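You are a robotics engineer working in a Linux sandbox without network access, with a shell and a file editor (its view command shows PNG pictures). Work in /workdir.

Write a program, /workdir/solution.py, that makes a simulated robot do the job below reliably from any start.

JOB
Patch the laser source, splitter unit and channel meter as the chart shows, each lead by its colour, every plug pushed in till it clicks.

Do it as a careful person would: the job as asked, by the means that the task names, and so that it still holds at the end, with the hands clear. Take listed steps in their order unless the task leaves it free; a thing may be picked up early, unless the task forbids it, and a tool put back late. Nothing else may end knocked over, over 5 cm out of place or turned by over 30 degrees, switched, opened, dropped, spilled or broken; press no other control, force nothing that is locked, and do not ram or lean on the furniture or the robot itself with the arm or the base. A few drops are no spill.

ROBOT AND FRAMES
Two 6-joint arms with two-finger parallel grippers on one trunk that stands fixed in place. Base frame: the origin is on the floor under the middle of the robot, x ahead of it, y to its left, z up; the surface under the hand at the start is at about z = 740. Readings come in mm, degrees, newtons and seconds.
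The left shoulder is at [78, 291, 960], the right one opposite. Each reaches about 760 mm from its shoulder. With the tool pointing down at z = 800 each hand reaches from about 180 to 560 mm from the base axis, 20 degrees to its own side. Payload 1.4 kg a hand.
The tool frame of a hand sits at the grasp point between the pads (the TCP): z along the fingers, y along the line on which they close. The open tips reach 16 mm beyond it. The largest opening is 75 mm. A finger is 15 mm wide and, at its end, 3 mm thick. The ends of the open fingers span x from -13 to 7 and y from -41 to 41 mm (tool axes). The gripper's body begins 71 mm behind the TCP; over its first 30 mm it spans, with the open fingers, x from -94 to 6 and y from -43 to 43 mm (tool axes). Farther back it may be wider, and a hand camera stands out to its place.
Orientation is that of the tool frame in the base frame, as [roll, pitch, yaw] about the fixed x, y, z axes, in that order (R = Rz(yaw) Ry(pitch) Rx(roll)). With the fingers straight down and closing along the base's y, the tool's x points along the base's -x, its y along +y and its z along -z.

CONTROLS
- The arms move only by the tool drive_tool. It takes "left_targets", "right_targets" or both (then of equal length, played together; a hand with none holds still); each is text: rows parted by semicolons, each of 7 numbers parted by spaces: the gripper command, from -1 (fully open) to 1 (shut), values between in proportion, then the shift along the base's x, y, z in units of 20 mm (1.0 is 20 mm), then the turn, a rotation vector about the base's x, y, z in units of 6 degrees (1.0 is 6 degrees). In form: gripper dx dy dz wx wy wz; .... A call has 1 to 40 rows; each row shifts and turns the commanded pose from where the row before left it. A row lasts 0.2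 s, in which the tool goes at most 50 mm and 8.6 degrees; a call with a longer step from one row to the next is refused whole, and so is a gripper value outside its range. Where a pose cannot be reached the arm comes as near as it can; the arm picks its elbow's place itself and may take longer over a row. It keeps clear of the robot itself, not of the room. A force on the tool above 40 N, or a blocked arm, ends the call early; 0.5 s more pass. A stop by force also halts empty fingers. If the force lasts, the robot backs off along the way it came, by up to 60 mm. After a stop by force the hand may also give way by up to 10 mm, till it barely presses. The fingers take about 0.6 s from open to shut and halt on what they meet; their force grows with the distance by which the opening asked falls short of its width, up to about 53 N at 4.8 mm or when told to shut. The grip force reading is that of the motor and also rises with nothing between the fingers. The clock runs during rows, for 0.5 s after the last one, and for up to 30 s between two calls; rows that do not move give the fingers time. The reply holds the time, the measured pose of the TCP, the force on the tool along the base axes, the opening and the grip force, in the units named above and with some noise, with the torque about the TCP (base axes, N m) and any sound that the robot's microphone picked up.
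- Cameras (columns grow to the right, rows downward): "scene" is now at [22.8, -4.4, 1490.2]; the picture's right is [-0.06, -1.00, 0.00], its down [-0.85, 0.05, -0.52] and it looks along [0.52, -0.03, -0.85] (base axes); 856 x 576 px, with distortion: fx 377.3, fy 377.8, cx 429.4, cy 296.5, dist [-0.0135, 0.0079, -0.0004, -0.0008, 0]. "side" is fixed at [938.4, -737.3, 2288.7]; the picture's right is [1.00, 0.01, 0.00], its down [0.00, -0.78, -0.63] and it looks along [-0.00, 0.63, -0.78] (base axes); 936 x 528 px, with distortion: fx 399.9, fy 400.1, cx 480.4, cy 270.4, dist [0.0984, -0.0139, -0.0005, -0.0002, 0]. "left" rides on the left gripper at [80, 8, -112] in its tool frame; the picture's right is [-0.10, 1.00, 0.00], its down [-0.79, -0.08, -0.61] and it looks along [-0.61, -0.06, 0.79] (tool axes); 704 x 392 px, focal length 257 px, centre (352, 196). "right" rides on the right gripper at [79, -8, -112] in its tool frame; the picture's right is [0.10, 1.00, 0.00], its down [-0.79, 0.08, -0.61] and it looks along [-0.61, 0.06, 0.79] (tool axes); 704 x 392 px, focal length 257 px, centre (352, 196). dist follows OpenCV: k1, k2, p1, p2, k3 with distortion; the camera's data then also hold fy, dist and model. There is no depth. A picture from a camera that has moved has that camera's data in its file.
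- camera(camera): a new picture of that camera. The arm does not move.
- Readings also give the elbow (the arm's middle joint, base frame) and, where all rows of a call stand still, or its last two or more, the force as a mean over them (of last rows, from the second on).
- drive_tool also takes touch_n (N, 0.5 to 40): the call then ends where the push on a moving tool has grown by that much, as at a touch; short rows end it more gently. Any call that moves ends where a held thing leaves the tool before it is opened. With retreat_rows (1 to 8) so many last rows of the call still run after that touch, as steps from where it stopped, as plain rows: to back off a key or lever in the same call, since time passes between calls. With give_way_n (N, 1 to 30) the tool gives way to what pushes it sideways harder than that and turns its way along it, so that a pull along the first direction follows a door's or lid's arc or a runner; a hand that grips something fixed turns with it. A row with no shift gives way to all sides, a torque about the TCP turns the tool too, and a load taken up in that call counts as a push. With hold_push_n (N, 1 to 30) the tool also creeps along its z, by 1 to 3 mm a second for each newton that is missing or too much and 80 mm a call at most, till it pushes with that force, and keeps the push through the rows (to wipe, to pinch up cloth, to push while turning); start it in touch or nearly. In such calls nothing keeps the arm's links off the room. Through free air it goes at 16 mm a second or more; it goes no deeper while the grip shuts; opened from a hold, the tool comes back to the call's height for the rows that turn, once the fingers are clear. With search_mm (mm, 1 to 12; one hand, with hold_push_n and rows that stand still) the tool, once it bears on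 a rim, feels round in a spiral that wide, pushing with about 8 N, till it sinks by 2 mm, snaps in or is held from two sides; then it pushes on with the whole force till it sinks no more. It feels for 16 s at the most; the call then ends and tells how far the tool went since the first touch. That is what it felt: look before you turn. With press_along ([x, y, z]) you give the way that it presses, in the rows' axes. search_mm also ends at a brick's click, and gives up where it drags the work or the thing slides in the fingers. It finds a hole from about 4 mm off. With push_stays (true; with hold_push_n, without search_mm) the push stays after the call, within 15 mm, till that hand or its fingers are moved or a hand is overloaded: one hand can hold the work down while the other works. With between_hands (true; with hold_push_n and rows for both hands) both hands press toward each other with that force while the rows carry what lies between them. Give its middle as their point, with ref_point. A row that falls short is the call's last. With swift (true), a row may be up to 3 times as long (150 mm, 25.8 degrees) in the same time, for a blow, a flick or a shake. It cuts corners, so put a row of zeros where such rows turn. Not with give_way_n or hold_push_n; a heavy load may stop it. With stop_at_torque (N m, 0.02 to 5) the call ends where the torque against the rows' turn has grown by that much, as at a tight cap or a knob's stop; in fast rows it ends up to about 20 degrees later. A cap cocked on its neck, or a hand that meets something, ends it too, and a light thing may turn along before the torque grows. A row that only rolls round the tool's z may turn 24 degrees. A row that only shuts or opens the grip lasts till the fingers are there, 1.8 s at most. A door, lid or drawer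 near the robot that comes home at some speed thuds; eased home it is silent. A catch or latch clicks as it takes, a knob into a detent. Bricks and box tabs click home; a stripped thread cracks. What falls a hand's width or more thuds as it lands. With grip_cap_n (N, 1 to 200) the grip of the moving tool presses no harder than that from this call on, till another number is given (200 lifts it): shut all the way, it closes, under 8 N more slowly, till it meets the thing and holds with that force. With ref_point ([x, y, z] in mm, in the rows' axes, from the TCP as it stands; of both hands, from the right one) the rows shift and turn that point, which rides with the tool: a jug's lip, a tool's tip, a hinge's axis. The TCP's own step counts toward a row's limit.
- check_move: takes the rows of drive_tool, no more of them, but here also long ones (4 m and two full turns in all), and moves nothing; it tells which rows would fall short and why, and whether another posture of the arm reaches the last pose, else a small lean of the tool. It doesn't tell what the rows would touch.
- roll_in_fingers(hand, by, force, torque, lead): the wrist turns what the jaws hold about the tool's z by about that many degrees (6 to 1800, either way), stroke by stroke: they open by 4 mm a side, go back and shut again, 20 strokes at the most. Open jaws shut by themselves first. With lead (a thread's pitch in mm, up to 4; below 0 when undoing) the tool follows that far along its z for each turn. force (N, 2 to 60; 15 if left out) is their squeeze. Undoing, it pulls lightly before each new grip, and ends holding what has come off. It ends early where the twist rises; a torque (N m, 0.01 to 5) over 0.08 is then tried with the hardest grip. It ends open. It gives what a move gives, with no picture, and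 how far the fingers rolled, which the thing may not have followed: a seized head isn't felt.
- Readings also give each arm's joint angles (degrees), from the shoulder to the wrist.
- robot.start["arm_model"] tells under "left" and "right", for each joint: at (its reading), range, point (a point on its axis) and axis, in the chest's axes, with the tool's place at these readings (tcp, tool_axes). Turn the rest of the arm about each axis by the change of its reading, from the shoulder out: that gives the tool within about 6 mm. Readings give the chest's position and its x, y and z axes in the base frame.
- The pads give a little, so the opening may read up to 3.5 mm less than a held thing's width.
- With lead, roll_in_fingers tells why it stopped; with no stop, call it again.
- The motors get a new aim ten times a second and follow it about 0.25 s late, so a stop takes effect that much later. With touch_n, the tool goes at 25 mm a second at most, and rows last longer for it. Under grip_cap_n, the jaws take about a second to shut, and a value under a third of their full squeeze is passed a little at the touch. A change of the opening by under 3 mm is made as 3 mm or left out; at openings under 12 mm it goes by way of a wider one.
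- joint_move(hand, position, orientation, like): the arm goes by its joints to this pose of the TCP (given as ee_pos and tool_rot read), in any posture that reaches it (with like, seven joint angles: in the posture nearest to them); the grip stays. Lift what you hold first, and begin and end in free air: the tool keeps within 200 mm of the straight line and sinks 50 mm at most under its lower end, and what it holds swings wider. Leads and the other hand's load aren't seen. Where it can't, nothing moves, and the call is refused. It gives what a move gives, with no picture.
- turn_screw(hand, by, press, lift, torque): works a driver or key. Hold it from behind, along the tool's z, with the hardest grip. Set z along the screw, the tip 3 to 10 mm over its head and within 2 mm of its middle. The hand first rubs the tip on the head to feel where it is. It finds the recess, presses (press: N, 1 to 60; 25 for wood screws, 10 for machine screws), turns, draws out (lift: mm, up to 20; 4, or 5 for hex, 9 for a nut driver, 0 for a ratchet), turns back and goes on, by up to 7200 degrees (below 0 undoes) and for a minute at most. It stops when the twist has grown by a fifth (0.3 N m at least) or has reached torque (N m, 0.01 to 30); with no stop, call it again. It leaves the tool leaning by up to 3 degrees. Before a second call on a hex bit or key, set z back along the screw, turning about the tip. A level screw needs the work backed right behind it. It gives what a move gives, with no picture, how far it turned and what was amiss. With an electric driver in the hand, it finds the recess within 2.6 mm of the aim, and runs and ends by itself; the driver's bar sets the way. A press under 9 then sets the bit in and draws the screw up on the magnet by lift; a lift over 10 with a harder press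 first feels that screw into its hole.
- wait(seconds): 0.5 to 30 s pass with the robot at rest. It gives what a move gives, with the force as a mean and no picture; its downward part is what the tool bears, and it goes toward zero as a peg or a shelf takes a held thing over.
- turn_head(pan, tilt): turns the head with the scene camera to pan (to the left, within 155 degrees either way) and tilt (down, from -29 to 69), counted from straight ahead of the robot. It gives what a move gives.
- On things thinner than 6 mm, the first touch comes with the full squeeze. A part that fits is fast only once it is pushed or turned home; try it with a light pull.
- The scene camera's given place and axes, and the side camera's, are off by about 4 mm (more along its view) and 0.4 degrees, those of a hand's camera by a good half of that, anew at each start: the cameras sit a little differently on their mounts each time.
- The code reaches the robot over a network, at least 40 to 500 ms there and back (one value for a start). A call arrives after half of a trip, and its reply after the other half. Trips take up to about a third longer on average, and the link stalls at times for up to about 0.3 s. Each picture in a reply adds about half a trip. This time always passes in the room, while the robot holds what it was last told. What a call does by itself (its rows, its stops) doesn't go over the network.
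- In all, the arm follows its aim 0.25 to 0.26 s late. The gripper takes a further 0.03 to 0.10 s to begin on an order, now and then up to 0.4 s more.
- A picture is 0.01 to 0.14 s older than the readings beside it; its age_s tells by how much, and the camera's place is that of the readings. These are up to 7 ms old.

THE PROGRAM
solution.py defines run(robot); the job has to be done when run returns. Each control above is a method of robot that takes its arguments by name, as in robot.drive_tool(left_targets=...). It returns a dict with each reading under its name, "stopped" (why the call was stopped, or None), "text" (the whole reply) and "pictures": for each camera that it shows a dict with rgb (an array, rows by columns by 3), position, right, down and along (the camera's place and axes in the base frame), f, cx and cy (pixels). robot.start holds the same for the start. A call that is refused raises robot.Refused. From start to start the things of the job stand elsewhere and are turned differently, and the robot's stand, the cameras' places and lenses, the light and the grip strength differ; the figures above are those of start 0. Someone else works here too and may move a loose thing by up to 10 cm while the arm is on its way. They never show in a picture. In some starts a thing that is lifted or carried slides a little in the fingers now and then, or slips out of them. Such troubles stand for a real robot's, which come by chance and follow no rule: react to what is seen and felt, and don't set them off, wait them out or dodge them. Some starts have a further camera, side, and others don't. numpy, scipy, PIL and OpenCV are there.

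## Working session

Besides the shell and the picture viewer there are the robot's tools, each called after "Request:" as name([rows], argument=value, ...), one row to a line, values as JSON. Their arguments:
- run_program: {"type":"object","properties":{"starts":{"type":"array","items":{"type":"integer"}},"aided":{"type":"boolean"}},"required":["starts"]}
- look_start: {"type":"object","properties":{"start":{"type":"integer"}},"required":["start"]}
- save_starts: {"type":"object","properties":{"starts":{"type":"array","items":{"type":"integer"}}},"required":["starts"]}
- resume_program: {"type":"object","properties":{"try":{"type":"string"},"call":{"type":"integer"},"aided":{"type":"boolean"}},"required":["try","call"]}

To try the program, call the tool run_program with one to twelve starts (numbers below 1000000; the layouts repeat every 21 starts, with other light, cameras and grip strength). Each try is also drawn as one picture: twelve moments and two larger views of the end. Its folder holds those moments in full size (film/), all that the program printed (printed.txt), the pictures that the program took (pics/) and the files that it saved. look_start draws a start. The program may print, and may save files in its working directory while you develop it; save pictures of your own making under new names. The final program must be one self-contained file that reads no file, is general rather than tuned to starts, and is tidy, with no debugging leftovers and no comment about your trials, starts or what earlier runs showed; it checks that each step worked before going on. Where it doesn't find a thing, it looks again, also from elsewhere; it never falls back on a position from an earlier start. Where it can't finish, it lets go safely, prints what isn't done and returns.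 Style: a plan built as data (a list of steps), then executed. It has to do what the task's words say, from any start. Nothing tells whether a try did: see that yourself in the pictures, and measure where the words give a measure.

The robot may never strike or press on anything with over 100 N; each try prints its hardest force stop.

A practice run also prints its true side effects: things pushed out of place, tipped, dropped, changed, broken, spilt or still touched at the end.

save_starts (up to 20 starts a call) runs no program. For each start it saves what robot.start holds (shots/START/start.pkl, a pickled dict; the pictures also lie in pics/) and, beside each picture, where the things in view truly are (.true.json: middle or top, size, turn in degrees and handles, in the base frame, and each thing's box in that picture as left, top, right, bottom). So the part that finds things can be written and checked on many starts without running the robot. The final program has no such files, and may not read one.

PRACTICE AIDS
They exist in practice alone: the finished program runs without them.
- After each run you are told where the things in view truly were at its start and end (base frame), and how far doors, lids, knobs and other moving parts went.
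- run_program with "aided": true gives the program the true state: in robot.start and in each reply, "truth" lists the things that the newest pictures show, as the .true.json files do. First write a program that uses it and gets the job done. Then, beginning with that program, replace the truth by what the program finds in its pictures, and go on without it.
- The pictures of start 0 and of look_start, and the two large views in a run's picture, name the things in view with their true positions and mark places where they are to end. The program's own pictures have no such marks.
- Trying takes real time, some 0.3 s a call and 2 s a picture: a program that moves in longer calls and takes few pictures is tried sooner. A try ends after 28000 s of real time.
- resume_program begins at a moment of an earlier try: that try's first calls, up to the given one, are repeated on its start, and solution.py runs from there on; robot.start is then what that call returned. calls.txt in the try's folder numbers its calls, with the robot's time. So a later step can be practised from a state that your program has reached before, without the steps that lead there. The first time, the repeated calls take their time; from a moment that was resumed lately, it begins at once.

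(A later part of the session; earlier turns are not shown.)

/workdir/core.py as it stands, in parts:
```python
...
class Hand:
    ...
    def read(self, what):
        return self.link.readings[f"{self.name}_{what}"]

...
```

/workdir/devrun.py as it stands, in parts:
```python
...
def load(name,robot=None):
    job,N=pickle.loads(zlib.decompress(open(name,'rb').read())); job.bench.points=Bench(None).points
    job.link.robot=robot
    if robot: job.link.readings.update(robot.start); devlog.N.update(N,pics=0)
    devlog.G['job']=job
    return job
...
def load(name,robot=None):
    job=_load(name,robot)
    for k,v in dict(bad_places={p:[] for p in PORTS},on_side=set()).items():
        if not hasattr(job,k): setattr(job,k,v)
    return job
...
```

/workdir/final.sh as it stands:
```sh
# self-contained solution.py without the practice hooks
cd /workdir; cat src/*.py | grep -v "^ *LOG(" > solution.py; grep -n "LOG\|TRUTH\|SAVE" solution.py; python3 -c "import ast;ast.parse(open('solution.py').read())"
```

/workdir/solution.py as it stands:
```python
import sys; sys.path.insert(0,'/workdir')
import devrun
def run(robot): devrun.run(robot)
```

Request:
run_program(starts=[48,53,51,60,77,49,74,72,81,69,45,54], aided=true)

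```text
start 48: the program ran to its end; ended at 1173 s after 762 calls; force stops 0; side effects: none; picture: runs/057_start48/film.png
truly, at the start (base frame, mm): red test lead middle [241.0, -12.0, 742.0]; red test plug middle [247.0, 217.0, 745.0], turned -2.0 degrees; red test plug middle [234.0, -240.0, 745.0], turned 178.0 degrees; yellow test lead middle [286.0, -64.0, 743.0]; yellow test plug middle [297.0, 162.0, 745.0], turned -5.0 degrees; yellow test plug middle [266.0, -290.0, 745.0], turned 176.0 degrees; blue test lead middle [288.0, 28.0, 743.0]; blue test plug middle [287.0, 254.0, 745.0], turned 1.0 degrees; blue test plug middle [295.0, -196.0, 745.0], turned 177.0 degrees; green test lead middle [429.0, -69.0, 742.0]; green test plug middle [443.0, 159.0, 745.0], turned -4.0 degrees; green test plug middle [414.0, -297.0, 745.0], turned 176.0 degrees; orange test lead middle [393.0, 100.0, 742.0]; orange test plug middle [353.0, 326.0, 745.0], turned 10.0 degrees; orange test plug middle [432.0, -125.0, 745.0], turned -170.0 degrees
truly, at the end (base frame, mm): red test lead middle [332.0, -24.0, 761.0]; red test plug middle [438.0, -1.0, 782.0], turned -90.0 degrees; red test plug middle [438.0, -109.0, 782.0], turned -90.0 degrees; yellow test lead middle [355.0, 128.0, 763.0]; yellow test plug middle [438.0, 151.0, 782.0], turned -90.0 degrees; yellow test plug middle [438.0, 235.0, 782.0], turned -90.0 degrees; blue test lead middle [343.0, -1.0, 758.0]; blue test plug middle [438.0, 113.0, 782.0], turned -90.0 degrees; blue test plug middle [438.0, -147.0, 782.0], turned -90.0 degrees; green test lead middle [354.0, -68.0, 757.0]; green test plug middle [438.0, 37.0, 782.0], turned -90.0 degrees; green test plug middle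 [438.0, -185.0, 782.0], turned -90.0 degrees; orange test lead middle [377.0, 58.0, 756.0]; orange test plug middle [438.0, 75.0, 782.0], turned -90.0 degrees; orange test plug middle [438.0, -71.0, 782.0], turned -90.0 degrees; splice deck middle [310.0, -690.0, 746.0], turned -93.0 degrees
port B: the red plug lies on its narrow side
All ten plugs are home.

start 53: the program ran to its end; ended at 1161 s after 749 calls; force stops 0; side effects: none; picture: runs/057_start53/film.png
truly, at the start (base frame, mm): red test lead middle [337.0, -79.0, 742.0]; red test plug middle [287.0, 144.0, 745.0], turned 12.0 degrees; red test plug middle [387.0, -301.0, 745.0], turned -171.0 degrees; yellow test lead middle [334.0, 121.0, 742.0]; yellow test plug middle [315.0, 349.0, 745.0], turned 5.0 degrees; yellow test plug middle [353.0, -106.0, 745.0], turned -175.0 degrees; blue test lead middle [383.0, -1.0, 742.0]; blue test plug middle [392.0, 227.0, 745.0], turned -3.0 degrees; blue test plug middle [320.0, -207.0, 745.0], turned 131.0 degrees; green test lead middle [462.0, 134.0, 742.0]; green test plug middle [505.0, 359.0, 745.0], turned -11.0 degrees; green test plug middle [419.0, -90.0, 745.0], turned 169.0 degrees; orange test lead middle [516.0, -38.0, 742.0]; orange test plug middle [510.0, 191.0, 745.0], turned 1.0 degrees; orange test plug middle [522.0, -266.0, 745.0], turned -179.0 degrees
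truly, at the end (base frame, mm): red test lead middle [374.0, -77.0, 759.0]; red test plug middle [488.0, -1.0, 782.0], turned -90.0 degrees; red test plug middle [488.0, -109.0, 782.0], turned -90.0 degrees; yellow test lead middle [389.0, 146.0, 760.0]; yellow test plug middle [488.0, 235.0, 782.0], turned -90.0 degrees; yellow test plug middle [488.0, 151.0, 782.0], turned -90.0 degrees; blue test lead middle [392.0, -33.0, 757.0]; blue test plug middle [488.0, 113.0, 782.0], turned -90.0 degrees; blue test plug middle [488.0, -147.0, 782.0], turned -90.0 degrees; green test lead middle [427.0, -25.0, 768.0]; green test plug middle [488.0, 37.0, 783.0], turned -90.0 degrees; green test plug middle [488.0, -185.0, 782.0], turned -90.0 degrees; orange test lead middle [410.0, -51.0, 753.0]; orange test plug middle [488.0, 75.0, 782.0], turned -90.0 degrees; orange test plug middle [488.0, -71.0, 781.0], turned -90.0 degrees; splice deck middle [360.0, -690.0, 746.0], turned -93.0 degrees
All ten plugs are home.

start 51: the program ran to its end; ended at 1059 s after 714 calls; force stops 0; side effects: none; picture: runs/057_start51/film.png
truly, at the start (base frame, mm): red test lead middle [313.0, -97.0, 742.0]; red test plug middle [287.0, 130.0, 745.0], turned 7.0 degrees; red test plug middle [340.0, -324.0, 745.0], turned -173.0 degrees; yellow test lead middle [262.0, 99.0, 742.0]; yellow test plug middle [286.0, 326.0, 745.0], turned -6.0 degrees; yellow test plug middle [238.0, -128.0, 745.0], turned 174.0 degrees; blue test lead middle [332.0, 41.0, 742.0]; blue test plug middle [341.0, 269.0, 745.0], turned -3.0 degrees; blue test plug middle [326.0, -188.0, 746.0], turned 178.0 degrees; green test lead middle [360.0, 133.0, 742.0]; green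 test plug middle [363.0, 361.0, 745.0], turned -1.0 degrees; green test plug middle [358.0, -96.0, 745.0], turned 179.0 degrees; orange test lead middle [390.0, -34.0, 742.0]; orange test plug middle [408.0, 194.0, 745.0], turned -5.0 degrees; orange test plug middle [372.0, -262.0, 745.0], turned 175.0 degrees
truly, at the end (base frame, mm): red test lead middle [336.0, -77.0, 758.0]; red test plug middle [438.0, -1.0, 782.0], turned -90.0 degrees; red test plug middle [438.0, -109.0, 782.0], turned -90.0 degrees; yellow test lead middle [327.0, 201.0, 766.0]; yellow test plug middle [438.0, 151.0, 782.0], turned -90.0 degrees; yellow test plug middle [438.0, 235.0, 782.0], turned -90.0 degrees; blue test lead middle [345.0, -6.0, 760.0]; blue test plug middle [438.0, 113.0, 782.0], turned -90.0 degrees; blue test plug middle [438.0, -147.0, 782.0], turned -90.0 degrees; green test lead middle [332.0, -65.0, 756.0]; green test plug middle [438.0, 37.0, 782.0], turned -90.0 degrees; green test plug middle [438.0, -185.0, 782.0], turned -90.0 degrees; orange test lead middle [381.0, -31.0, 758.0]; orange test plug middle [438.0, 75.0, 782.0], turned 90.0 degrees; orange test plug middle [438.0, -71.0, 782.0], turned -90.0 degrees; splice deck middle [310.0, -690.0, 746.0], turned -93.0 degrees
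port 2: the orange plug lies on its narrow side
port OUT: the yellow plug lies on its narrow side
All ten plugs are home.

start 60: the program ran to its end; ended at 1284 s after 1023 calls; force stops 0; side effects: none; picture: runs/057_start60/film.png
truly, at the start (base frame, mm): red test lead middle [288.0, -61.0, 742.0]; red test plug middle [282.0, 167.0, 745.0], turned 1.0 degrees; red test plug middle [293.0, -290.0, 745.0], turned -179.0 degrees; yellow test lead middle [328.0, 99.0, 742.0]; yellow test plug middle [344.0, 327.0, 745.0], turned -5.0 degrees; yellow test plug middle [313.0, -129.0, 745.0], turned 176.0 degrees; blue test lead middle [332.0, 22.0, 743.0]; blue test plug middle [331.0, 249.0, 745.0], turned -2.0 degrees; blue test plug middle [331.0, -207.0, 745.0], turned 180.0 degrees; green test lead middle [433.0, 85.0, 742.0]; green test plug middle [436.0, 314.0, 745.0], turned -1.0 degrees; green test plug middle [431.0, -143.0, 745.0], turned 180.0 degrees; orange test lead middle [431.0, -1.0, 742.0]; orange test plug middle [404.0, 226.0, 745.0], turned 7.0 degrees; orange test plug middle [458.0, -228.0, 745.0], turned -173.0 degrees
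truly, at the end (base frame, mm): red test lead middle [323.0, -46.0, 759.0]; red test plug middle [438.0, -1.0, 782.0], turned -90.0 degrees; red test plug middle [438.0, -109.0, 782.0], turned -90.0 degrees; yellow test lead middle [363.0, 122.0, 759.0]; yellow test plug middle [438.0, 235.0, 782.0], turned -89.0 degrees; yellow test plug middle [438.0, 151.0, 782.0], turned -90.0 degrees; blue test lead middle [350.0, 8.0, 765.0]; blue test plug middle [438.0, 113.0, 782.0], turned 90.0 degrees; blue test plug middle [438.0, -147.0, 782.0], turned -90.0 degrees; green test lead middle [353.0, -52.0, 757.0]; green test plug middle [438.0, 37.0, 782.0], turned -90.0 degrees; green test plug middle [438.0, -185.0, 782.0], turned -90.0 degrees; orange test lead middle [363.0, -54.0, 761.0]; orange test plug middle [438.0, 75.0, 782.0], turned -89.0 degrees; orange test plug middle [438.0, -71.0, 782.0], turned -90.0 degrees; splice deck middle [310.0, -690.0, 746.0], turned -93.0 degrees
port D: the right arm stopped: stopped in row 8 (right hand): the held thing left the tool; the commanded pose is now the measured one
port OUT: the yellow plug lies on its narrow side
port OUT: the grip on the yellow plug is 13.6 mm wide
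port OUT: the yellow plug lies on its broad side
port 1: the blue plug lies on its narrow side
All ten plugs are home.

start 77: the program ran to its end; ended at 991 s after 805 calls; force stops 0; side effects: none; picture: runs/057_start77/film.png
truly, at the start (base frame, mm): red test lead middle [302.0, 160.0, 742.0]; red test plug middle [340.0, 385.0, 745.0], turned -10.0 degrees; red test plug middle [264.0, -65.0, 745.0], turned 172.0 degrees; yellow test lead middle [296.0, 20.0, 743.0]; yellow test plug middle [276.0, 237.0, 745.0], turned 0.0 degrees; yellow test plug middle [289.0, -202.0, 745.0], turned -178.0 degrees; blue test lead middle [357.0, 7.0, 742.0]; blue test plug middle [337.0, 235.0, 745.0], turned 5.0 degrees; blue test plug middle [376.0, -221.0, 745.0], turned -175.0 degrees; green test lead middle [406.0, 185.0, 742.0]; green test plug middle [458.0, 408.0, 745.0], turned -13.0 degrees; green test plug middle [332.0, -29.0, 745.0], turned 146.0 degrees; orange test lead middle [432.0, -46.0, 742.0]; orange test plug middle [444.0, 182.0, 745.0], turned -3.0 degrees; orange test plug middle [420.0, -274.0, 745.0], turned 177.0 degrees
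truly, at the end (base frame, mm): red test lead middle [363.0, 64.0, 762.0]; red test plug middle [438.0, 49.0, 782.0], turned -90.0 degrees; red test plug middle [438.0, -59.0, 782.0], turned -90.0 degrees; yellow test lead middle [365.0, 172.0, 766.0]; yellow test plug middle [438.0, 285.0, 782.0], turned -90.0 degrees; yellow test plug middle [438.0, 201.0, 782.0], turned -90.0 degrees; blue test lead middle [354.0, 15.0, 757.0]; blue test plug middle [438.0, 163.0, 782.0], turned -90.0 degrees; blue test plug middle [438.0, -97.0, 782.0], turned -90.0 degrees; green test lead middle [389.0, -1.0, 753.0]; green test plug middle [438.0, 87.0, 782.0], turned -90.0 degrees; green test plug middle [438.0, -135.0, 782.0], turned 90.0 degrees; orange test lead middle [380.0, -8.0, 759.0]; orange test plug middle [438.0, 125.0, 782.0], turned -90.0 degrees; orange test plug middle [438.0, -21.0, 782.0], turned -90.0 degrees; splice deck middle [310.0, -640.0, 746.0], turned -93.0 degrees
port D: the green plug lies on its narrow side
All ten plugs are home.

start 49: the program ran to its end; ended at 1250 s after 895 calls; force stops 0; side effects: none; picture: runs/057_start49/film.png
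truly, at the start (base frame, mm): red test lead middle [283.0, 41.0, 742.0]; red test plug middle [286.0, 269.0, 745.0], turned -1.0 degrees; red test plug middle [280.0, -188.0, 745.0], turned 179.0 degrees; yellow test lead middle [404.0, 95.0, 743.0]; yellow test plug middle [456.0, 316.0, 745.0], turned -11.0 degrees; yellow test plug middle [348.0, -126.0, 745.0], turned 169.0 degrees; blue test lead middle [352.0, 144.0, 743.0]; blue test plug middle [311.0, 368.0, 745.0], turned 11.0 degrees; blue test plug middle [395.0, -79.0, 745.0], turned -172.0 degrees; green test lead middle [434.0, 133.0, 742.0]; green test plug middle [389.0, 357.0, 745.0], turned 11.0 degrees; green test plug middle [476.0, -91.0, 745.0], turned -171.0 degrees; orange test lead middle [496.0, -67.0, 742.0]; orange test plug middle [511.0, 161.0, 745.0], turned -4.0 degrees; orange test plug middle [481.0, -295.0, 745.0], turned 176.0 degrees
truly, at the end (base frame, mm): red test lead middle [375.0, -23.0, 760.0]; red test plug middle [488.0, -1.0, 782.0], turned -90.0 degrees; red test plug middle [488.0, -109.0, 782.0], turned -90.0 degrees; yellow test lead middle [418.0, 135.0, 757.0]; yellow test plug middle [488.0, 235.0, 782.0], turned -90.0 degrees; yellow test plug middle [488.0, 151.0, 782.0], turned -90.0 degrees; blue test lead middle [406.0, 8.0, 757.0]; blue test plug middle [488.0, 113.0, 782.0], turned -90.0 degrees; blue test plug middle [488.0, -147.0, 782.0], turned -90.0 degrees; green test lead middle [413.0, -30.0, 757.0]; green test plug middle [488.0, 37.0, 782.0], turned -90.0 degrees; green test plug middle [488.0, -185.0, 782.0], turned -90.0 degrees; orange test lead middle [415.0, -50.0, 758.0]; orange test plug middle [488.0, 75.0, 782.0], turned -90.0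 degrees; orange test plug middle [488.0, -71.0, 782.0], turned -90.0 degrees; splice deck middle [360.0, -690.0, 746.0], turned -93.0 degrees
port D: the fingers do not come down beside the green plug
port OUT: the yellow plug lies on its narrow side
All ten plugs are home.

start 74: the program ran to its end; ended at 1131 s after 653 calls; force stops 0; side effects: none; picture: runs/057_start74/film.png
truly, at the start (base frame, mm): red test lead middle [337.0, -79.0, 742.0]; red test plug middle [287.0, 144.0, 745.0], turned 12.0 degrees; red test plug middle [387.0, -301.0, 745.0], turned -171.0 degrees; yellow test lead middle [334.0, 121.0, 742.0]; yellow test plug middle [315.0, 349.0, 745.0], turned 5.0 degrees; yellow test plug middle [353.0, -106.0, 745.0], turned -175.0 degrees; blue test lead middle [383.0, -1.0, 742.0]; blue test plug middle [392.0, 227.0, 745.0], turned -3.0 degrees; blue test plug middle [320.0, -207.0, 745.0], turned 131.0 degrees; green test lead middle [462.0, 134.0, 742.0]; green test plug middle [505.0, 359.0, 745.0], turned -11.0 degrees; green test plug middle [419.0, -90.0, 745.0], turned 169.0 degrees; orange test lead middle [516.0, -38.0, 742.0]; orange test plug middle [510.0, 191.0, 745.0], turned 1.0 degrees; orange test plug middle [522.0, -266.0, 745.0], turned -179.0 degrees
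truly, at the end (base frame, mm): red test lead middle [375.0, -78.0, 760.0]; red test plug middle [488.0, -1.0, 782.0], turned -90.0 degrees; red test plug middle [488.0, -109.0, 782.0], turned -90.0 degrees; yellow test lead middle [390.0, 146.0, 759.0]; yellow test plug middle [488.0, 235.0, 782.0], turned -90.0 degrees; yellow test plug middle [488.0, 151.0, 782.0], turned -90.0 degrees; blue test lead middle [394.0, -32.0, 757.0]; blue test plug middle [488.0, 113.0, 782.0], turned -90.0 degrees; blue test plug middle [488.0, -147.0, 782.0], turned -90.0 degrees; green test lead middle [423.0, -27.0, 761.0]; green test plug middle [488.0, 37.0, 782.0], turned -90.0 degrees; green test plug middle [488.0, -185.0, 782.0], turned -90.0 degrees; orange test lead middle [419.0, -52.0, 758.0]; orange test plug middle [488.0, 75.0, 782.0], turned -90.0 degrees; orange test plug middle [488.0, -71.0, 782.0], turned -90.0 degrees; splice deck middle [360.0, -690.0, 746.0], turned -93.0 degrees
All ten plugs are home.

start 72: the program ran to its end; ended at 946 s after 640 calls; force stops 0; side effects: none; picture: runs/057_start72/film.png
truly, at the start (base frame, mm): red test lead middle [313.0, -97.0, 742.0]; red test plug middle [287.0, 130.0, 745.0], turned 7.0 degrees; red test plug middle [340.0, -324.0, 745.0], turned -173.0 degrees; yellow test lead middle [262.0, 99.0, 742.0]; yellow test plug middle [286.0, 326.0, 745.0], turned -6.0 degrees; yellow test plug middle [238.0, -128.0, 745.0], turned 174.0 degrees; blue test lead middle [332.0, 41.0, 742.0]; blue test plug middle [341.0, 269.0, 745.0], turned -3.0 degrees; blue test plug middle [326.0, -188.0, 746.0], turned 178.0 degrees; green test lead middle [360.0, 133.0, 742.0]; green test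 plug middle [363.0, 361.0, 745.0], turned -1.0 degrees; green test plug middle [358.0, -96.0, 745.0], turned 179.0 degrees; orange test lead middle [390.0, -34.0, 742.0]; orange test plug middle [408.0, 194.0, 745.0], turned -5.0 degrees; orange test plug middle [372.0, -262.0, 745.0], turned 175.0 degrees
truly, at the end (base frame, mm): red test lead middle [337.0, -77.0, 758.0]; red test plug middle [438.0, -1.0, 782.0], turned -90.0 degrees; red test plug middle [438.0, -109.0, 782.0], turned -90.0 degrees; yellow test lead middle [328.0, 157.0, 760.0]; yellow test plug middle [438.0, 235.0, 782.0], turned -90.0 degrees; yellow test plug middle [438.0, 151.0, 782.0], turned -90.0 degrees; blue test lead middle [345.0, -4.0, 760.0]; blue test plug middle [438.0, 113.0, 782.0], turned -90.0 degrees; blue test plug middle [438.0, -147.0, 782.0], turned -90.0 degrees; green test lead middle [332.0, -65.0, 756.0]; green test plug middle [438.0, 37.0, 782.0], turned -90.0 degrees; green test plug middle [438.0, -185.0, 782.0], turned -90.0 degrees; orange test lead middle [381.0, -32.0, 759.0]; orange test plug middle [438.0, 75.0, 782.0], turned 90.0 degrees; orange test plug middle [438.0, -71.0, 782.0], turned -90.0 degrees; splice deck middle [310.0, -690.0, 746.0], turned -93.0 degrees
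port 2: the orange plug lies on its narrow side
All ten plugs are home.

start 81: the program ran to its end; ended at 1125 s after 878 calls; force stops 0; side effects: none; picture: runs/057_start81/film.png
truly, at the start (base frame, mm): red test lead middle [288.0, -61.0, 742.0]; red test plug middle [282.0, 167.0, 745.0], turned 1.0 degrees; red test plug middle [293.0, -290.0, 745.0], turned -179.0 degrees; yellow test lead middle [328.0, 99.0, 742.0]; yellow test plug middle [344.0, 327.0, 745.0], turned -5.0 degrees; yellow test plug middle [313.0, -129.0, 745.0], turned 176.0 degrees; blue test lead middle [332.0, 22.0, 743.0]; blue test plug middle [331.0, 249.0, 745.0], turned -2.0 degrees; blue test plug middle [331.0, -207.0, 745.0], turned 180.0 degrees; green test lead middle [433.0, 85.0, 742.0]; green test plug middle [436.0, 314.0, 745.0], turned -1.0 degrees; green test plug middle [431.0, -143.0, 745.0], turned 180.0 degrees; orange test lead middle [431.0, -1.0, 742.0]; orange test plug middle [404.0, 226.0, 745.0], turned 7.0 degrees; orange test plug middle [458.0, -228.0, 745.0], turned -173.0 degrees
truly, at the end (base frame, mm): red test lead middle [337.0, -65.0, 760.0]; red test plug middle [438.0, -1.0, 781.0], turned -90.0 degrees; red test plug middle [438.0, -109.0, 782.0], turned -90.0 degrees; yellow test lead middle [349.0, 143.0, 760.0]; yellow test plug middle [438.0, 235.0, 782.0], turned -90.0 degrees; yellow test plug middle [438.0, 151.0, 782.0], turned -90.0 degrees; blue test lead middle [371.0, -21.0, 753.0]; blue test plug middle [438.0, 113.0, 782.0], turned -90.0 degrees; blue test plug middle [438.0, -147.0, 782.0], turned -90.0 degrees; green test lead middle [383.0, -37.0, 760.0]; green test plug middle [438.0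, 37.0, 782.0], turned -90.0 degrees; green test plug middle [438.0, -185.0, 781.0], turned 90.0 degrees; orange test lead middle [364.0, 27.0, 759.0]; orange test plug middle [438.0, 75.0, 782.0], turned -90.0 degrees; orange test plug middle [438.0, -71.0, 782.0], turned -90.0 degrees; splice deck middle [310.0, -690.0, 746.0], turned -93.0 degrees
port D: the green plug lies on its narrow side
port D: the green plug lies on its broad side
port B: the red plug lies on its narrow side
All ten plugs are home.

start 69: the program ran to its end; ended at 911 s after 660 calls; force stops 0; side effects: none; picture: runs/057_start69/film.png
truly, at the start (base frame, mm): red test lead middle [241.0, -12.0, 742.0]; red test plug middle [247.0, 217.0, 745.0], turned -2.0 degrees; red test plug middle [234.0, -240.0, 745.0], turned 178.0 degrees; yellow test lead middle [286.0, -64.0, 743.0]; yellow test plug middle [297.0, 162.0, 745.0], turned -5.0 degrees; yellow test plug middle [266.0, -290.0, 745.0], turned 176.0 degrees; blue test lead middle [288.0, 28.0, 743.0]; blue test plug middle [287.0, 254.0, 745.0], turned 1.0 degrees; blue test plug middle [295.0, -196.0, 745.0], turned 177.0 degrees; green test lead middle [429.0, -69.0, 742.0]; green test plug middle [443.0, 159.0, 745.0], turned -4.0 degrees; green test plug middle [414.0, -297.0, 745.0], turned 176.0 degrees; orange test lead middle [393.0, 100.0, 742.0]; orange test plug middle [353.0, 326.0, 745.0], turned 10.0 degrees; orange test plug middle [432.0, -125.0, 745.0], turned -170.0 degrees
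truly, at the end (base frame, mm): red test lead middle [334.0, -24.0, 758.0]; red test plug middle [438.0, -1.0, 782.0], turned -90.0 degrees; red test plug middle [438.0, -109.0, 782.0], turned -90.0 degrees; yellow test lead middle [353.0, 129.0, 762.0]; yellow test plug middle [438.0, 235.0, 782.0], turned -90.0 degrees; yellow test plug middle [438.0, 151.0, 782.0], turned -90.0 degrees; blue test lead middle [338.0, 2.0, 760.0]; blue test plug middle [438.0, 113.0, 782.0], turned -90.0 degrees; blue test plug middle [438.0, -147.0, 782.0], turned -90.0 degrees; green test lead middle [360.0, -76.0, 756.0]; green test plug middle [438.0, 37.0, 782.0], turned -90.0 degrees; green test plug middle [438.0, -185.0, 782.0], turned -90.0 degrees; orange test lead middle [379.0, 58.0, 755.0]; orange test plug middle [438.0, 75.0, 782.0], turned -90.0 degrees; orange test plug middle [438.0, -71.0, 782.0], turned -90.0 degrees; splice deck middle [310.0, -690.0, 746.0], turned -93.0 degrees
port B: the red plug lies on its narrow side
All ten plugs are home.

start 45: the program ran to its end; ended at 1124 s after 797 calls; force stops 0; side effects: none; picture: runs/057_start45/film.png
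truly, at the start (base frame, mm): red test lead middle [298.0, -13.0, 742.0]; red test plug middle [284.0, 216.0, 745.0], turned 3.0 degrees; red test plug middle [311.0, -241.0, 745.0], turned -177.0 degrees; yellow test lead middle [353.0, 8.0, 742.0]; yellow test plug middle [360.0, 237.0, 745.0], turned -2.0 degrees; yellow test plug middle [346.0, -220.0, 745.0], turned 178.0 degrees; blue test lead middle [439.0, -109.0, 742.0]; blue test plug middle [409.0, 117.0, 748.0], turned 6.0 degrees; blue test plug middle [472.0, -335.0, 745.0], turned -171.0 degrees; green test lead middle [395.0, -19.0, 742.0]; green test plug middle [406.0, 208.0, 745.0], turned -2.0 degrees; green test plug middle [388.0, -246.0, 745.0], turned 178.0 degrees; orange test lead middle [402.0, 62.0, 744.0]; orange test plug middle [416.0, 287.0, 745.0], turned -2.0 degrees; orange test plug middle [401.0, -162.0, 745.0], turned 180.0 degrees
truly, at the end (base frame, mm): red test lead middle [373.0, -60.0, 760.0]; red test plug middle [488.0, -1.0, 782.0], turned -90.0 degrees; red test plug middle [488.0, -109.0, 782.0], turned -91.0 degrees; yellow test lead middle [377.0, 159.0, 763.0]; yellow test plug middle [488.0, 235.0, 782.0], turned -90.0 degrees; yellow test plug middle [488.0, 151.0, 782.0], turned -90.0 degrees; blue test lead middle [416.0, -47.0, 757.0]; blue test plug middle [488.0, 113.0, 782.0], turned -90.0 degrees; blue test plug middle [488.0, -147.0, 782.0], turned -90.0 degrees; green test lead middle [389.0, -51.0, 757.0]; green test plug middle [488.0, 37.0, 782.0], turned -90.0 degrees; green test plug middle [488.0, -185.0, 782.0], turned -90.0 degrees; orange test lead middle [404.0, 34.0, 757.0]; orange test plug middle [488.0, 75.0, 782.0], turned -90.0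 degrees; orange test plug middle [488.0, -71.0, 782.0], turned -90.0 degrees; splice deck middle [360.0, -690.0, 746.0], turned -93.0 degrees
port OUT: the yellow plug lies on its narrow side
port B: the red plug lies on its narrow side
port B: the red plug lies on its broad side
All ten plugs are home.

start 54: the program ran to its end; ended at 889 s after 690 calls; force stops 0; side effects: none; picture: runs/057_start54/film.png
truly, at the start (base frame, mm): red test lead middle [320.0, -6.0, 742.0]; red test plug middle [295.0, 222.0, 745.0], turned 6.0 degrees; red test plug middle [344.0, -233.0, 745.0], turned -174.0 degrees; yellow test lead middle [351.0, 214.0, 742.0]; yellow test plug middle [364.0, 442.0, 745.0], turned -3.0 degrees; yellow test plug middle [337.0, -14.0, 745.0], turned 177.0 degrees; blue test lead middle [420.0, 183.0, 742.0]; blue test plug middle [442.0, 411.0, 745.0], turned -6.0 degrees; blue test plug middle [398.0, -44.0, 745.0], turned 174.0 degrees; green test lead middle [474.0, 187.0, 742.0]; green test plug middle [474.0, 415.0, 745.0], turned 0.0 degrees; green test plug middle [474.0, -42.0, 745.0], turned 180.0 degrees; orange test lead middle [446.0, -12.0, 742.0]; orange test plug middle [465.0, 216.0, 745.0], turned -5.0 degrees; orange test plug middle [429.0, -240.0, 745.0], turned 175.0 degrees
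truly, at the end (base frame, mm): red test lead middle [372.0, -5.0, 759.0]; red test plug middle [488.0, 49.0, 782.0], turned -90.0 degrees; red test plug middle [488.0, -59.0, 782.0], turned -90.0 degrees; yellow test lead middle [372.0, 231.0, 758.0]; yellow test plug middle [488.0, 285.0, 782.0], turned -90.0 degrees; yellow test plug middle [488.0, 201.0, 782.0], turned -90.0 degrees; blue test lead middle [407.0, 64.0, 756.0]; blue test plug middle [488.0, 163.0, 782.0], turned -90.0 degrees; blue test plug middle [488.0, -97.0, 782.0], turned -91.0 degrees; green test lead middle [415.0, -8.0, 759.0]; green test plug middle [488.0, 87.0, 782.0], turned -90.0 degrees; green test plug middle [488.0, -135.0, 782.0], turned -90.0 degrees; orange test lead middle [425.0, 14.0, 757.0]; orange test plug middle [488.0, 125.0, 782.0], turned -90.0 degrees; orange test plug middle [488.0, -21.0, 782.0], turned -90.0 degrees; splice deck middle [360.0, -640.0, 746.0], turned -93.0 degrees
All ten plugs are home.
```

```bash
cd /workdir; grep -B12 -A12 "left the tool" runs/057_start60/dev.txt | cut -c1-190; python3 t_pitch.py 056 057 | tail -60
```

```text
[ 327 p 75   403]   stroke 12 [3.   0.15 0.54] 0 T(434 37 782 y-1 t90 z777-787)
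[ 328 p 75   407]   stroke 17 [ 4.22 -0.04  0.71] 0 T(435 37 782 y0 t90 z777-787)
[ 329 p 75   411]   stroke 22 [ 7.51 -0.14  0.64] 1 T(438 37 782 y0 t90 z777-787)
[ 330 p 75   416]   stroke 26 [ 7.67 -0.16  0.89] 1 T(438 37 782 y0 t90 z777-787)
[ 330 p 75   416]   pressed 3 True [ 7.67 -0.16  0.89] T(438 37 782 y0 t90 z777-787)
[ 335 p 76   422]   watch green [(array([ -98., -261.]), [15])]
[ 339 p 77   433]   find_near [] 0.77 5.05
[ 339 p 77   433]  fetch green D [ -97.57 -255.58    4.74] -103 right Grip(tilt=35, skew=180, lean=0, along=-14) 1.1 T(364 -156 747 y-103 t90 z740-754)
[ 342 p 78   436]   low 0.88 [ -98.14 -256.4     5.81]
[ 348 p 79   442]   touch share 0.95 miss [-0.28 -0.99  0.4 ] [ -97.93 -255.33    6.  ] True T(364 -156 747 y-103 t90 z740-754)
[ 349 p 79   444]   opening 13.8
[ 349 p 79   444]   move to [-101.92 -351.88    4.9 ] -83.37 -0.0
[ 350 p 79   446] TROUBLE D the right arm stopped: stopped in row 8 (right hand): the held thing left the tool; the commanded pose is now the measured one
[ 354 p 79   451]    renew right [ 0.1 -0.2 -0.6  0.3  0.1  0.2] [ 0.  0.  0. -0.  0.  0.]
[ 358 p 81   459]  fetch green D [-103.29 -266.56    4.85] -97 left Grip(tilt=35, skew=0, lean=0, along=-22.5) 2.8 T(355 -164 747 y-96 t90 z740-754)
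[ 361 p 81   466]    renew left [ 0.2 -0.  -0.3  0.1 -0.5  0.2] [0. 0. 0. 0. 0. 0.]
[ 363 p 82   471]  fetch green D [-106.7  -270.      5.24] -96 left Grip(tilt=35, skew=0, lean=0, along=-22.5) 8.1 T(355 -164 747 y-96 t90 z740-754)
[ 363 p 82   471]   run in 30.5
[ 366 p 83   473]   low 0.77 [-105.68 -268.06    6.71]
[ 375 p 84   483]   touch share 0.86 miss [1.17 1.33 0.24] [-107.39 -266.74    5.31] True T(353 -164 746 y-99 t90 z740-751)
[ 380 p 84   488]   lifted 4.0 [ 0.48  0.15  4.51 -0.1   0.01  0.1 ]
[ 381 p 84   489]   opening 10.2
[ 381 p 84   489]   move to [-195.75 -365.91    4.9 ] -95.58 0.0
[ 404 p 84   512]   laid T(273 -252 746 y-110 t90 z740-752)
[ 408 p 85   523]  fetch green D [-191.03 -353.39    3.9 ] -111 right Grip(tilt=30, skew=24, lean=0, along=-22.5) 3.2 T(273 -252 746 y-110 t90 z740-752)
200
056_start43 C 1 1 3 0.73 0.75 -1.1 0 22
056_start44 1 0 0 3 0.86 -5.25 -3.9 5 99
056_start47 D 1 0 3 0.59 -0.92 -4.19 1 27
056_start47 OUT 0 0 2 0.78 11.84 9.91 -10 22
056_start50 C 1 1 2 0.67 1.84 -4.8 0 12
056_start50 D 1 1 2 0.68 0.78 0.44 0 27
056_start52 2 0 0 2 0.69 7.7 6.31 -6 27
056_start52 A 1 1 2 0.64 1.04 -0.03 0 12
056_start55 3 0 0 3 0.85 -2.34 -0.74 2 99
056_start55 B 1 1 3 0.62 -1.19 -0.16 0 12
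056_start55 D 0 1 2 0.72 9.23 8.56 -7 22
056_start56 D 1 1 2 0.74 1.53 0.54 1 17
056_start56 A 0 1 3 0.63 -6.52 -4.62 7 99
056_start57 2 0 0 2 0.75 4.44 1.8 -1 32
056_start57 4 0 0 2 0.63 6.6 3.6 -3 12
056_start57 C 1 1 2 0.57 1.62 -3.77 0 22
057_start45 OUT 1 0 4 0.63 -6.0 -4.96 0 12
057_start48 B 1 0 3 0.76 1.62 0.27 -1 22
057_start49 OUT 1 0 2 0.67 -4.25 -2.0 0 27
057_start51 2 1 1 2 0.41 3.01 -7.85 0 22
057_start51 OUT 1 0 2 0.7 0.64 -0.74 0 17
057_start54 D 0 0 2 0.85 4.87 4.09 -4 17
057_start60 1 1 1 3 0.59 2.68 -4.69 0 17
057_start69 OUT 0 0 2 0.77 8.22 6.62 -6 12
057_start69 B 1 0 3 0.78 -1.23 0.44 -1 17
057_start69 D 0 0 2 0.77 2.46 -0.79 0 32
057_start72 2 1 1 2 0.71 0.07 -1.92 0 22
057_start74 A 0 0 2 0.87 6.43 4.95 -3 22
057_start77 D 1 1 2 0.73 0.8 -0.62 1 27
057_start77 1 0 0 3 0.79 5.76 2.2 -3 22
057_start81 D 0 1 3 0.73 -0.56 -3.32 3 27
057_start81 B 1 0 2 0.56 -5.73 -6.68 0 27
over 0 flip 0 175 meas -0.05074285714285716 1.7836540398512126 true -0.10857142857142857 1.2715280859931437 fit [-0.47 -0.13] -0.6576921231716573
over 0 flip 1 7 meas -0.05999999999999993 3.924738389825675 true 0.5714285714285714 3.8861344310672696 fit [-0.96  0.51] -0.9681127223232745
over 1 flip 0 7 meas -2.551428571428571 2.5641953824121266 true -0.14285714285714285 0.6388765649999398 fit [-0.16 -0.56] -0.6497906099310053
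over 1 flip 1 11 meas -2.1781818181818178 2.6020055837471294 true 0.18181818181818182 0.385694607919935 fit [0.06 0.31] 0.387373717281789
0 159 22.0 0.006289308176100629
1 23 17.0 0.043478260869565216
2 7 22.0 0.14285714285714285
3 4 22.0 0.0
4 1 17.0 0.0
5 1 99.0 1.0
6 2 19.5 0.0
7 2 60.5 0.5
true -10.0 1 first [11.84 11.84 11.84 11.84 11.84] last [9.91 9.91 9.91 9.91 9.91]
true -7.0 1 first [9.23 9.23 9.23 9.23 9.23] last [8.56 8.56 8.56 8.56 8.56]
true -6.0 2 first [7.7  7.73 7.96 8.19 8.22] last [6.31 6.33 6.46 6.6  6.62]
true -4.0 1 first [4.87 4.87 4.87 4.87 4.87] last [4.09 4.09 4.09 4.09 4.09]
true -3.0 3 first [5.76 5.83 6.43 6.58 6.6 ] last [2.2  2.34 3.6  4.82 4.95]
true -2.0 3 first [4.18 4.23 4.72 5.18 5.23] last [-6.73 -5.84  2.13  2.52  2.56]
true -1.0 4 first [2.17 2.23 3.15 4.34 4.44] last [-0.73 -0.52  1.13  1.76  1.8 ]
true 0.0 146 first [1.06 1.35 2.38 4.04 5.1 ] last [-5.65 -2.5  -0.04  1.1   3.04]
true 1.0 14 first [ 0.98  1.01  1.76 11.1  11.92] last [-1.38 -1.27 -0.55  0.65  1.26]
true 2.0 4 first [-2.34 -2.01  2.04  4.39  4.42] last [-3.03 -2.83 -1.21 -0.01  0.12]
true 3.0 1 first [-0.56 -0.56 -0.56 -0.56 -0.56] last [-3.32 -3.32 -3.32 -3.32 -3.32]
true 5.0 1 first [-5.25 -5.25 -5.25 -5.25 -5.25] last [-3.9 -3.9 -3.9 -3.9 -3.9]
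true 7.0 1 first [-6.52 -6.52 -6.52 -6.52 -6.52] last [-4.62 -4.62 -4.62 -4.62 -4.62]
```

```bash
cd /workdir && cat > t_moved.py <<'E'
import pickle,glob,re,numpy as np,json
for run in sorted(glob.glob('runs/04[458]*')+glob.glob('runs/05[1267]*')):
    n=int(run.split('start')[1])%21
    start={}
    for f in glob.glob(f'shots/{n}/pics/*.true.json'):
        for t in json.load(open(f))['things']:
            if t['name'].endswith('test plug'): start[tuple(t['centre'])]=t['name']
    R=pickle.load(open(run+'/views.pkl','rb'))
    first=[int(re.search(r'p *(\d+)',l)[1]) for l in open(run+'/dev.txt') if ' touch ' in l][0]
    worst=0
    for r in R[:first]:
        t=r['truth'] or []; t=t.get('things',[]) if isinstance(t,dict) else t
        for x in t:
            if x['name'].endswith('test plug'):
                d=[np.linalg.norm(np.subtract(c,x['centre'])) for c,nm in start.items() if nm==x['name']]
                if len(d)==2: worst=max(worst,min(d))
    print(run[5:],round(worst),end='; ')
E
python3 t_moved.py
```

```text
044_start10 1; 044_start13 0; 044_start5 0; 044_start8 1; 045_start11 0; 045_start12 0; 045_start2 0; 045_start20 0; 045_start3 0; 045_start7 0; 048_start11 0; 048_start14 0; 048_start4 1; 048_start6 0; 048_start7 0; 048_start9 0; 051_start1 0; 051_start14 0; 051_start15 0; 051_start16 0; 051_start17 0; 051_start18 0; 051_start19 0; 051_start9 0; 052_start24 0; 052_start25 0; 052_start28 0; 052_start30 0; 052_start33 0; 052_start39 0; 056_start43 0; 056_start44 0; 056_start47 0; 056_start50 1; 056_start52 0; 056_start55 0; 056_start56 0; 056_start57 0; 057_start45 0; 057_start48 0; 057_start49 0; 057_start51 0; 057_start53 1; 057_start54 0; 057_start60 0; 057_start69 0; 057_start72 0; 057_start74 0; 057_start77 0; 057_start81 0; 
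```

```bash
cd /workdir && sh final.sh && cat > lint.py <<'E'
import ast,re,collections
s=open('solution.py').read(); t=ast.parse(s)
words=collections.Counter(re.findall(r'[A-Za-z_][A-Za-z_0-9]*',s))
names=set()
for n in ast.walk(t):
    if isinstance(n,(ast.FunctionDef,ast.ClassDef)): names.add(n.name)
    if isinstance(n,ast.Attribute) and isinstance(n.ctx,ast.Store): names.add(n.attr)
for n in t.body:
    if isinstance(n,ast.Assign):
        names|={x.id for x in ast.walk(n) if isinstance(x,ast.Name) and isinstance(x.ctx,ast.Store)}
print('once:',[n for n in names if words[n]<2])
for f in ast.walk(t):
    if isinstance(f,ast.FunctionDef):
        st={x.id for x in ast.walk(f) if isinstance(x,ast.Name) and isinstance(x.ctx,ast.Store)}|{a.arg for a in f.args.args}
        ld={x.id for x in ast.walk(f) if isinstance(x,ast.Name) and isinstance(x.ctx,ast.Load)}
        u=st-ld-{'_','self'}
        if u: print('unused in',f.name,u)
        n=f.end_lineno-f.lineno
        if n>32: print('long',f.name,n)
print('nodoc:',[f.name for f in ast.walk(t) if isinstance(f,ast.FunctionDef) and not ast.get_docstring(f) and f.end_lineno-f.lineno>6])
for i,l in enumerate(s.splitlines(),1):
    if len(l)>120: print('wide',i,len(l),l.strip()[:60])
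print([l.strip() for l in s.splitlines() if '#' in l and '----' not in l])
E
python3 lint.py
```

```text
once: ['run']
long plan_patching 37
long free_spot 44
nodoc: ['__init__', 'forward', '__init__', 'patch_sightings', '__init__', 'refit', 'call', '__init__', '__init__', 'read_chart', 'plug_in', 'report', 'risk']
wide 1197 121 frame = pose((min(x, -35) if UNITS[0][0][1] < y < UNITS[0][1
wide 1840 123 direct = self.choose(colour, plug, GIVING_GRIPS if port in s
wide 1916 123 return min(((risk(port, left) + cost, [port] + rest) for por
wide 2054 123 ways.append((cost + abs(angle) / 30 + np.linalg.norm(shift) 
['# The units: the ports along their row, and where the faces lie.', '# Straight edges: a point, the way along, the way across, and whether it gets brighter across.', 'MARGINS = np.array([[6, 6, 40, 6, 6, 6], [6] * 6])  # the readings are poor with a nearly straight elbow', "# The plug's frame: the origin in the middle of the nose's end, x forward, z up as it lies.", 'STIFFNESS = np.radians([80.0, 80.0, 80.0, 10.0, 10.0, 10.0])  # N m for a degree of each joint', '# The front edge of the plate that carries the arms (x, lowest z, highest z; base frame), and the hand as balls.', "# Places of the TCP (y toward the arm's own side, from the middle of its stretch), yaw and tilt.", "# The hand's tilt along the plug, its turn off the plug's heading (the pads turn the plug as they shut),", '# its lean to the side, and the place along the plug.', '# A plug on its narrow side is taken by its front, which leaves room for the other hand behind.', 'LEAD_SPAN = 385.0  # seen from above, with one end in a port', '# A lead that hangs above the plug shows, and so is mapped, farther ahead than it is.', 'HELD_SEEMING = pose(0.55 * EZ, turn("y", -2))  # the ribs on a held plug\'s rear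 make it show this far off', "FLAT_WIDTHS = (9.6, 10.8)  # as the opening reads across a plug's wide way", 'with suppress(Trouble):  # on the rim the arm may count as blocked', 'with suppress(Trouble):  # at the top of a firm stroke the arm may count as blocked', "# Places of the TCP for a look at the bench (y toward the arm's own side), and the hand's yaw that way.", '# Looking', '# Planning', '# A loop in its lead can hold a plug on edge, so one that is moved again and again is laid out straight.', '# Working', '# Fingertips that shut on the bench would pinch a lead beside the plug and take it along.', '# A wide grip has either a lead between the pads as well, or the plug by two edges.']
```

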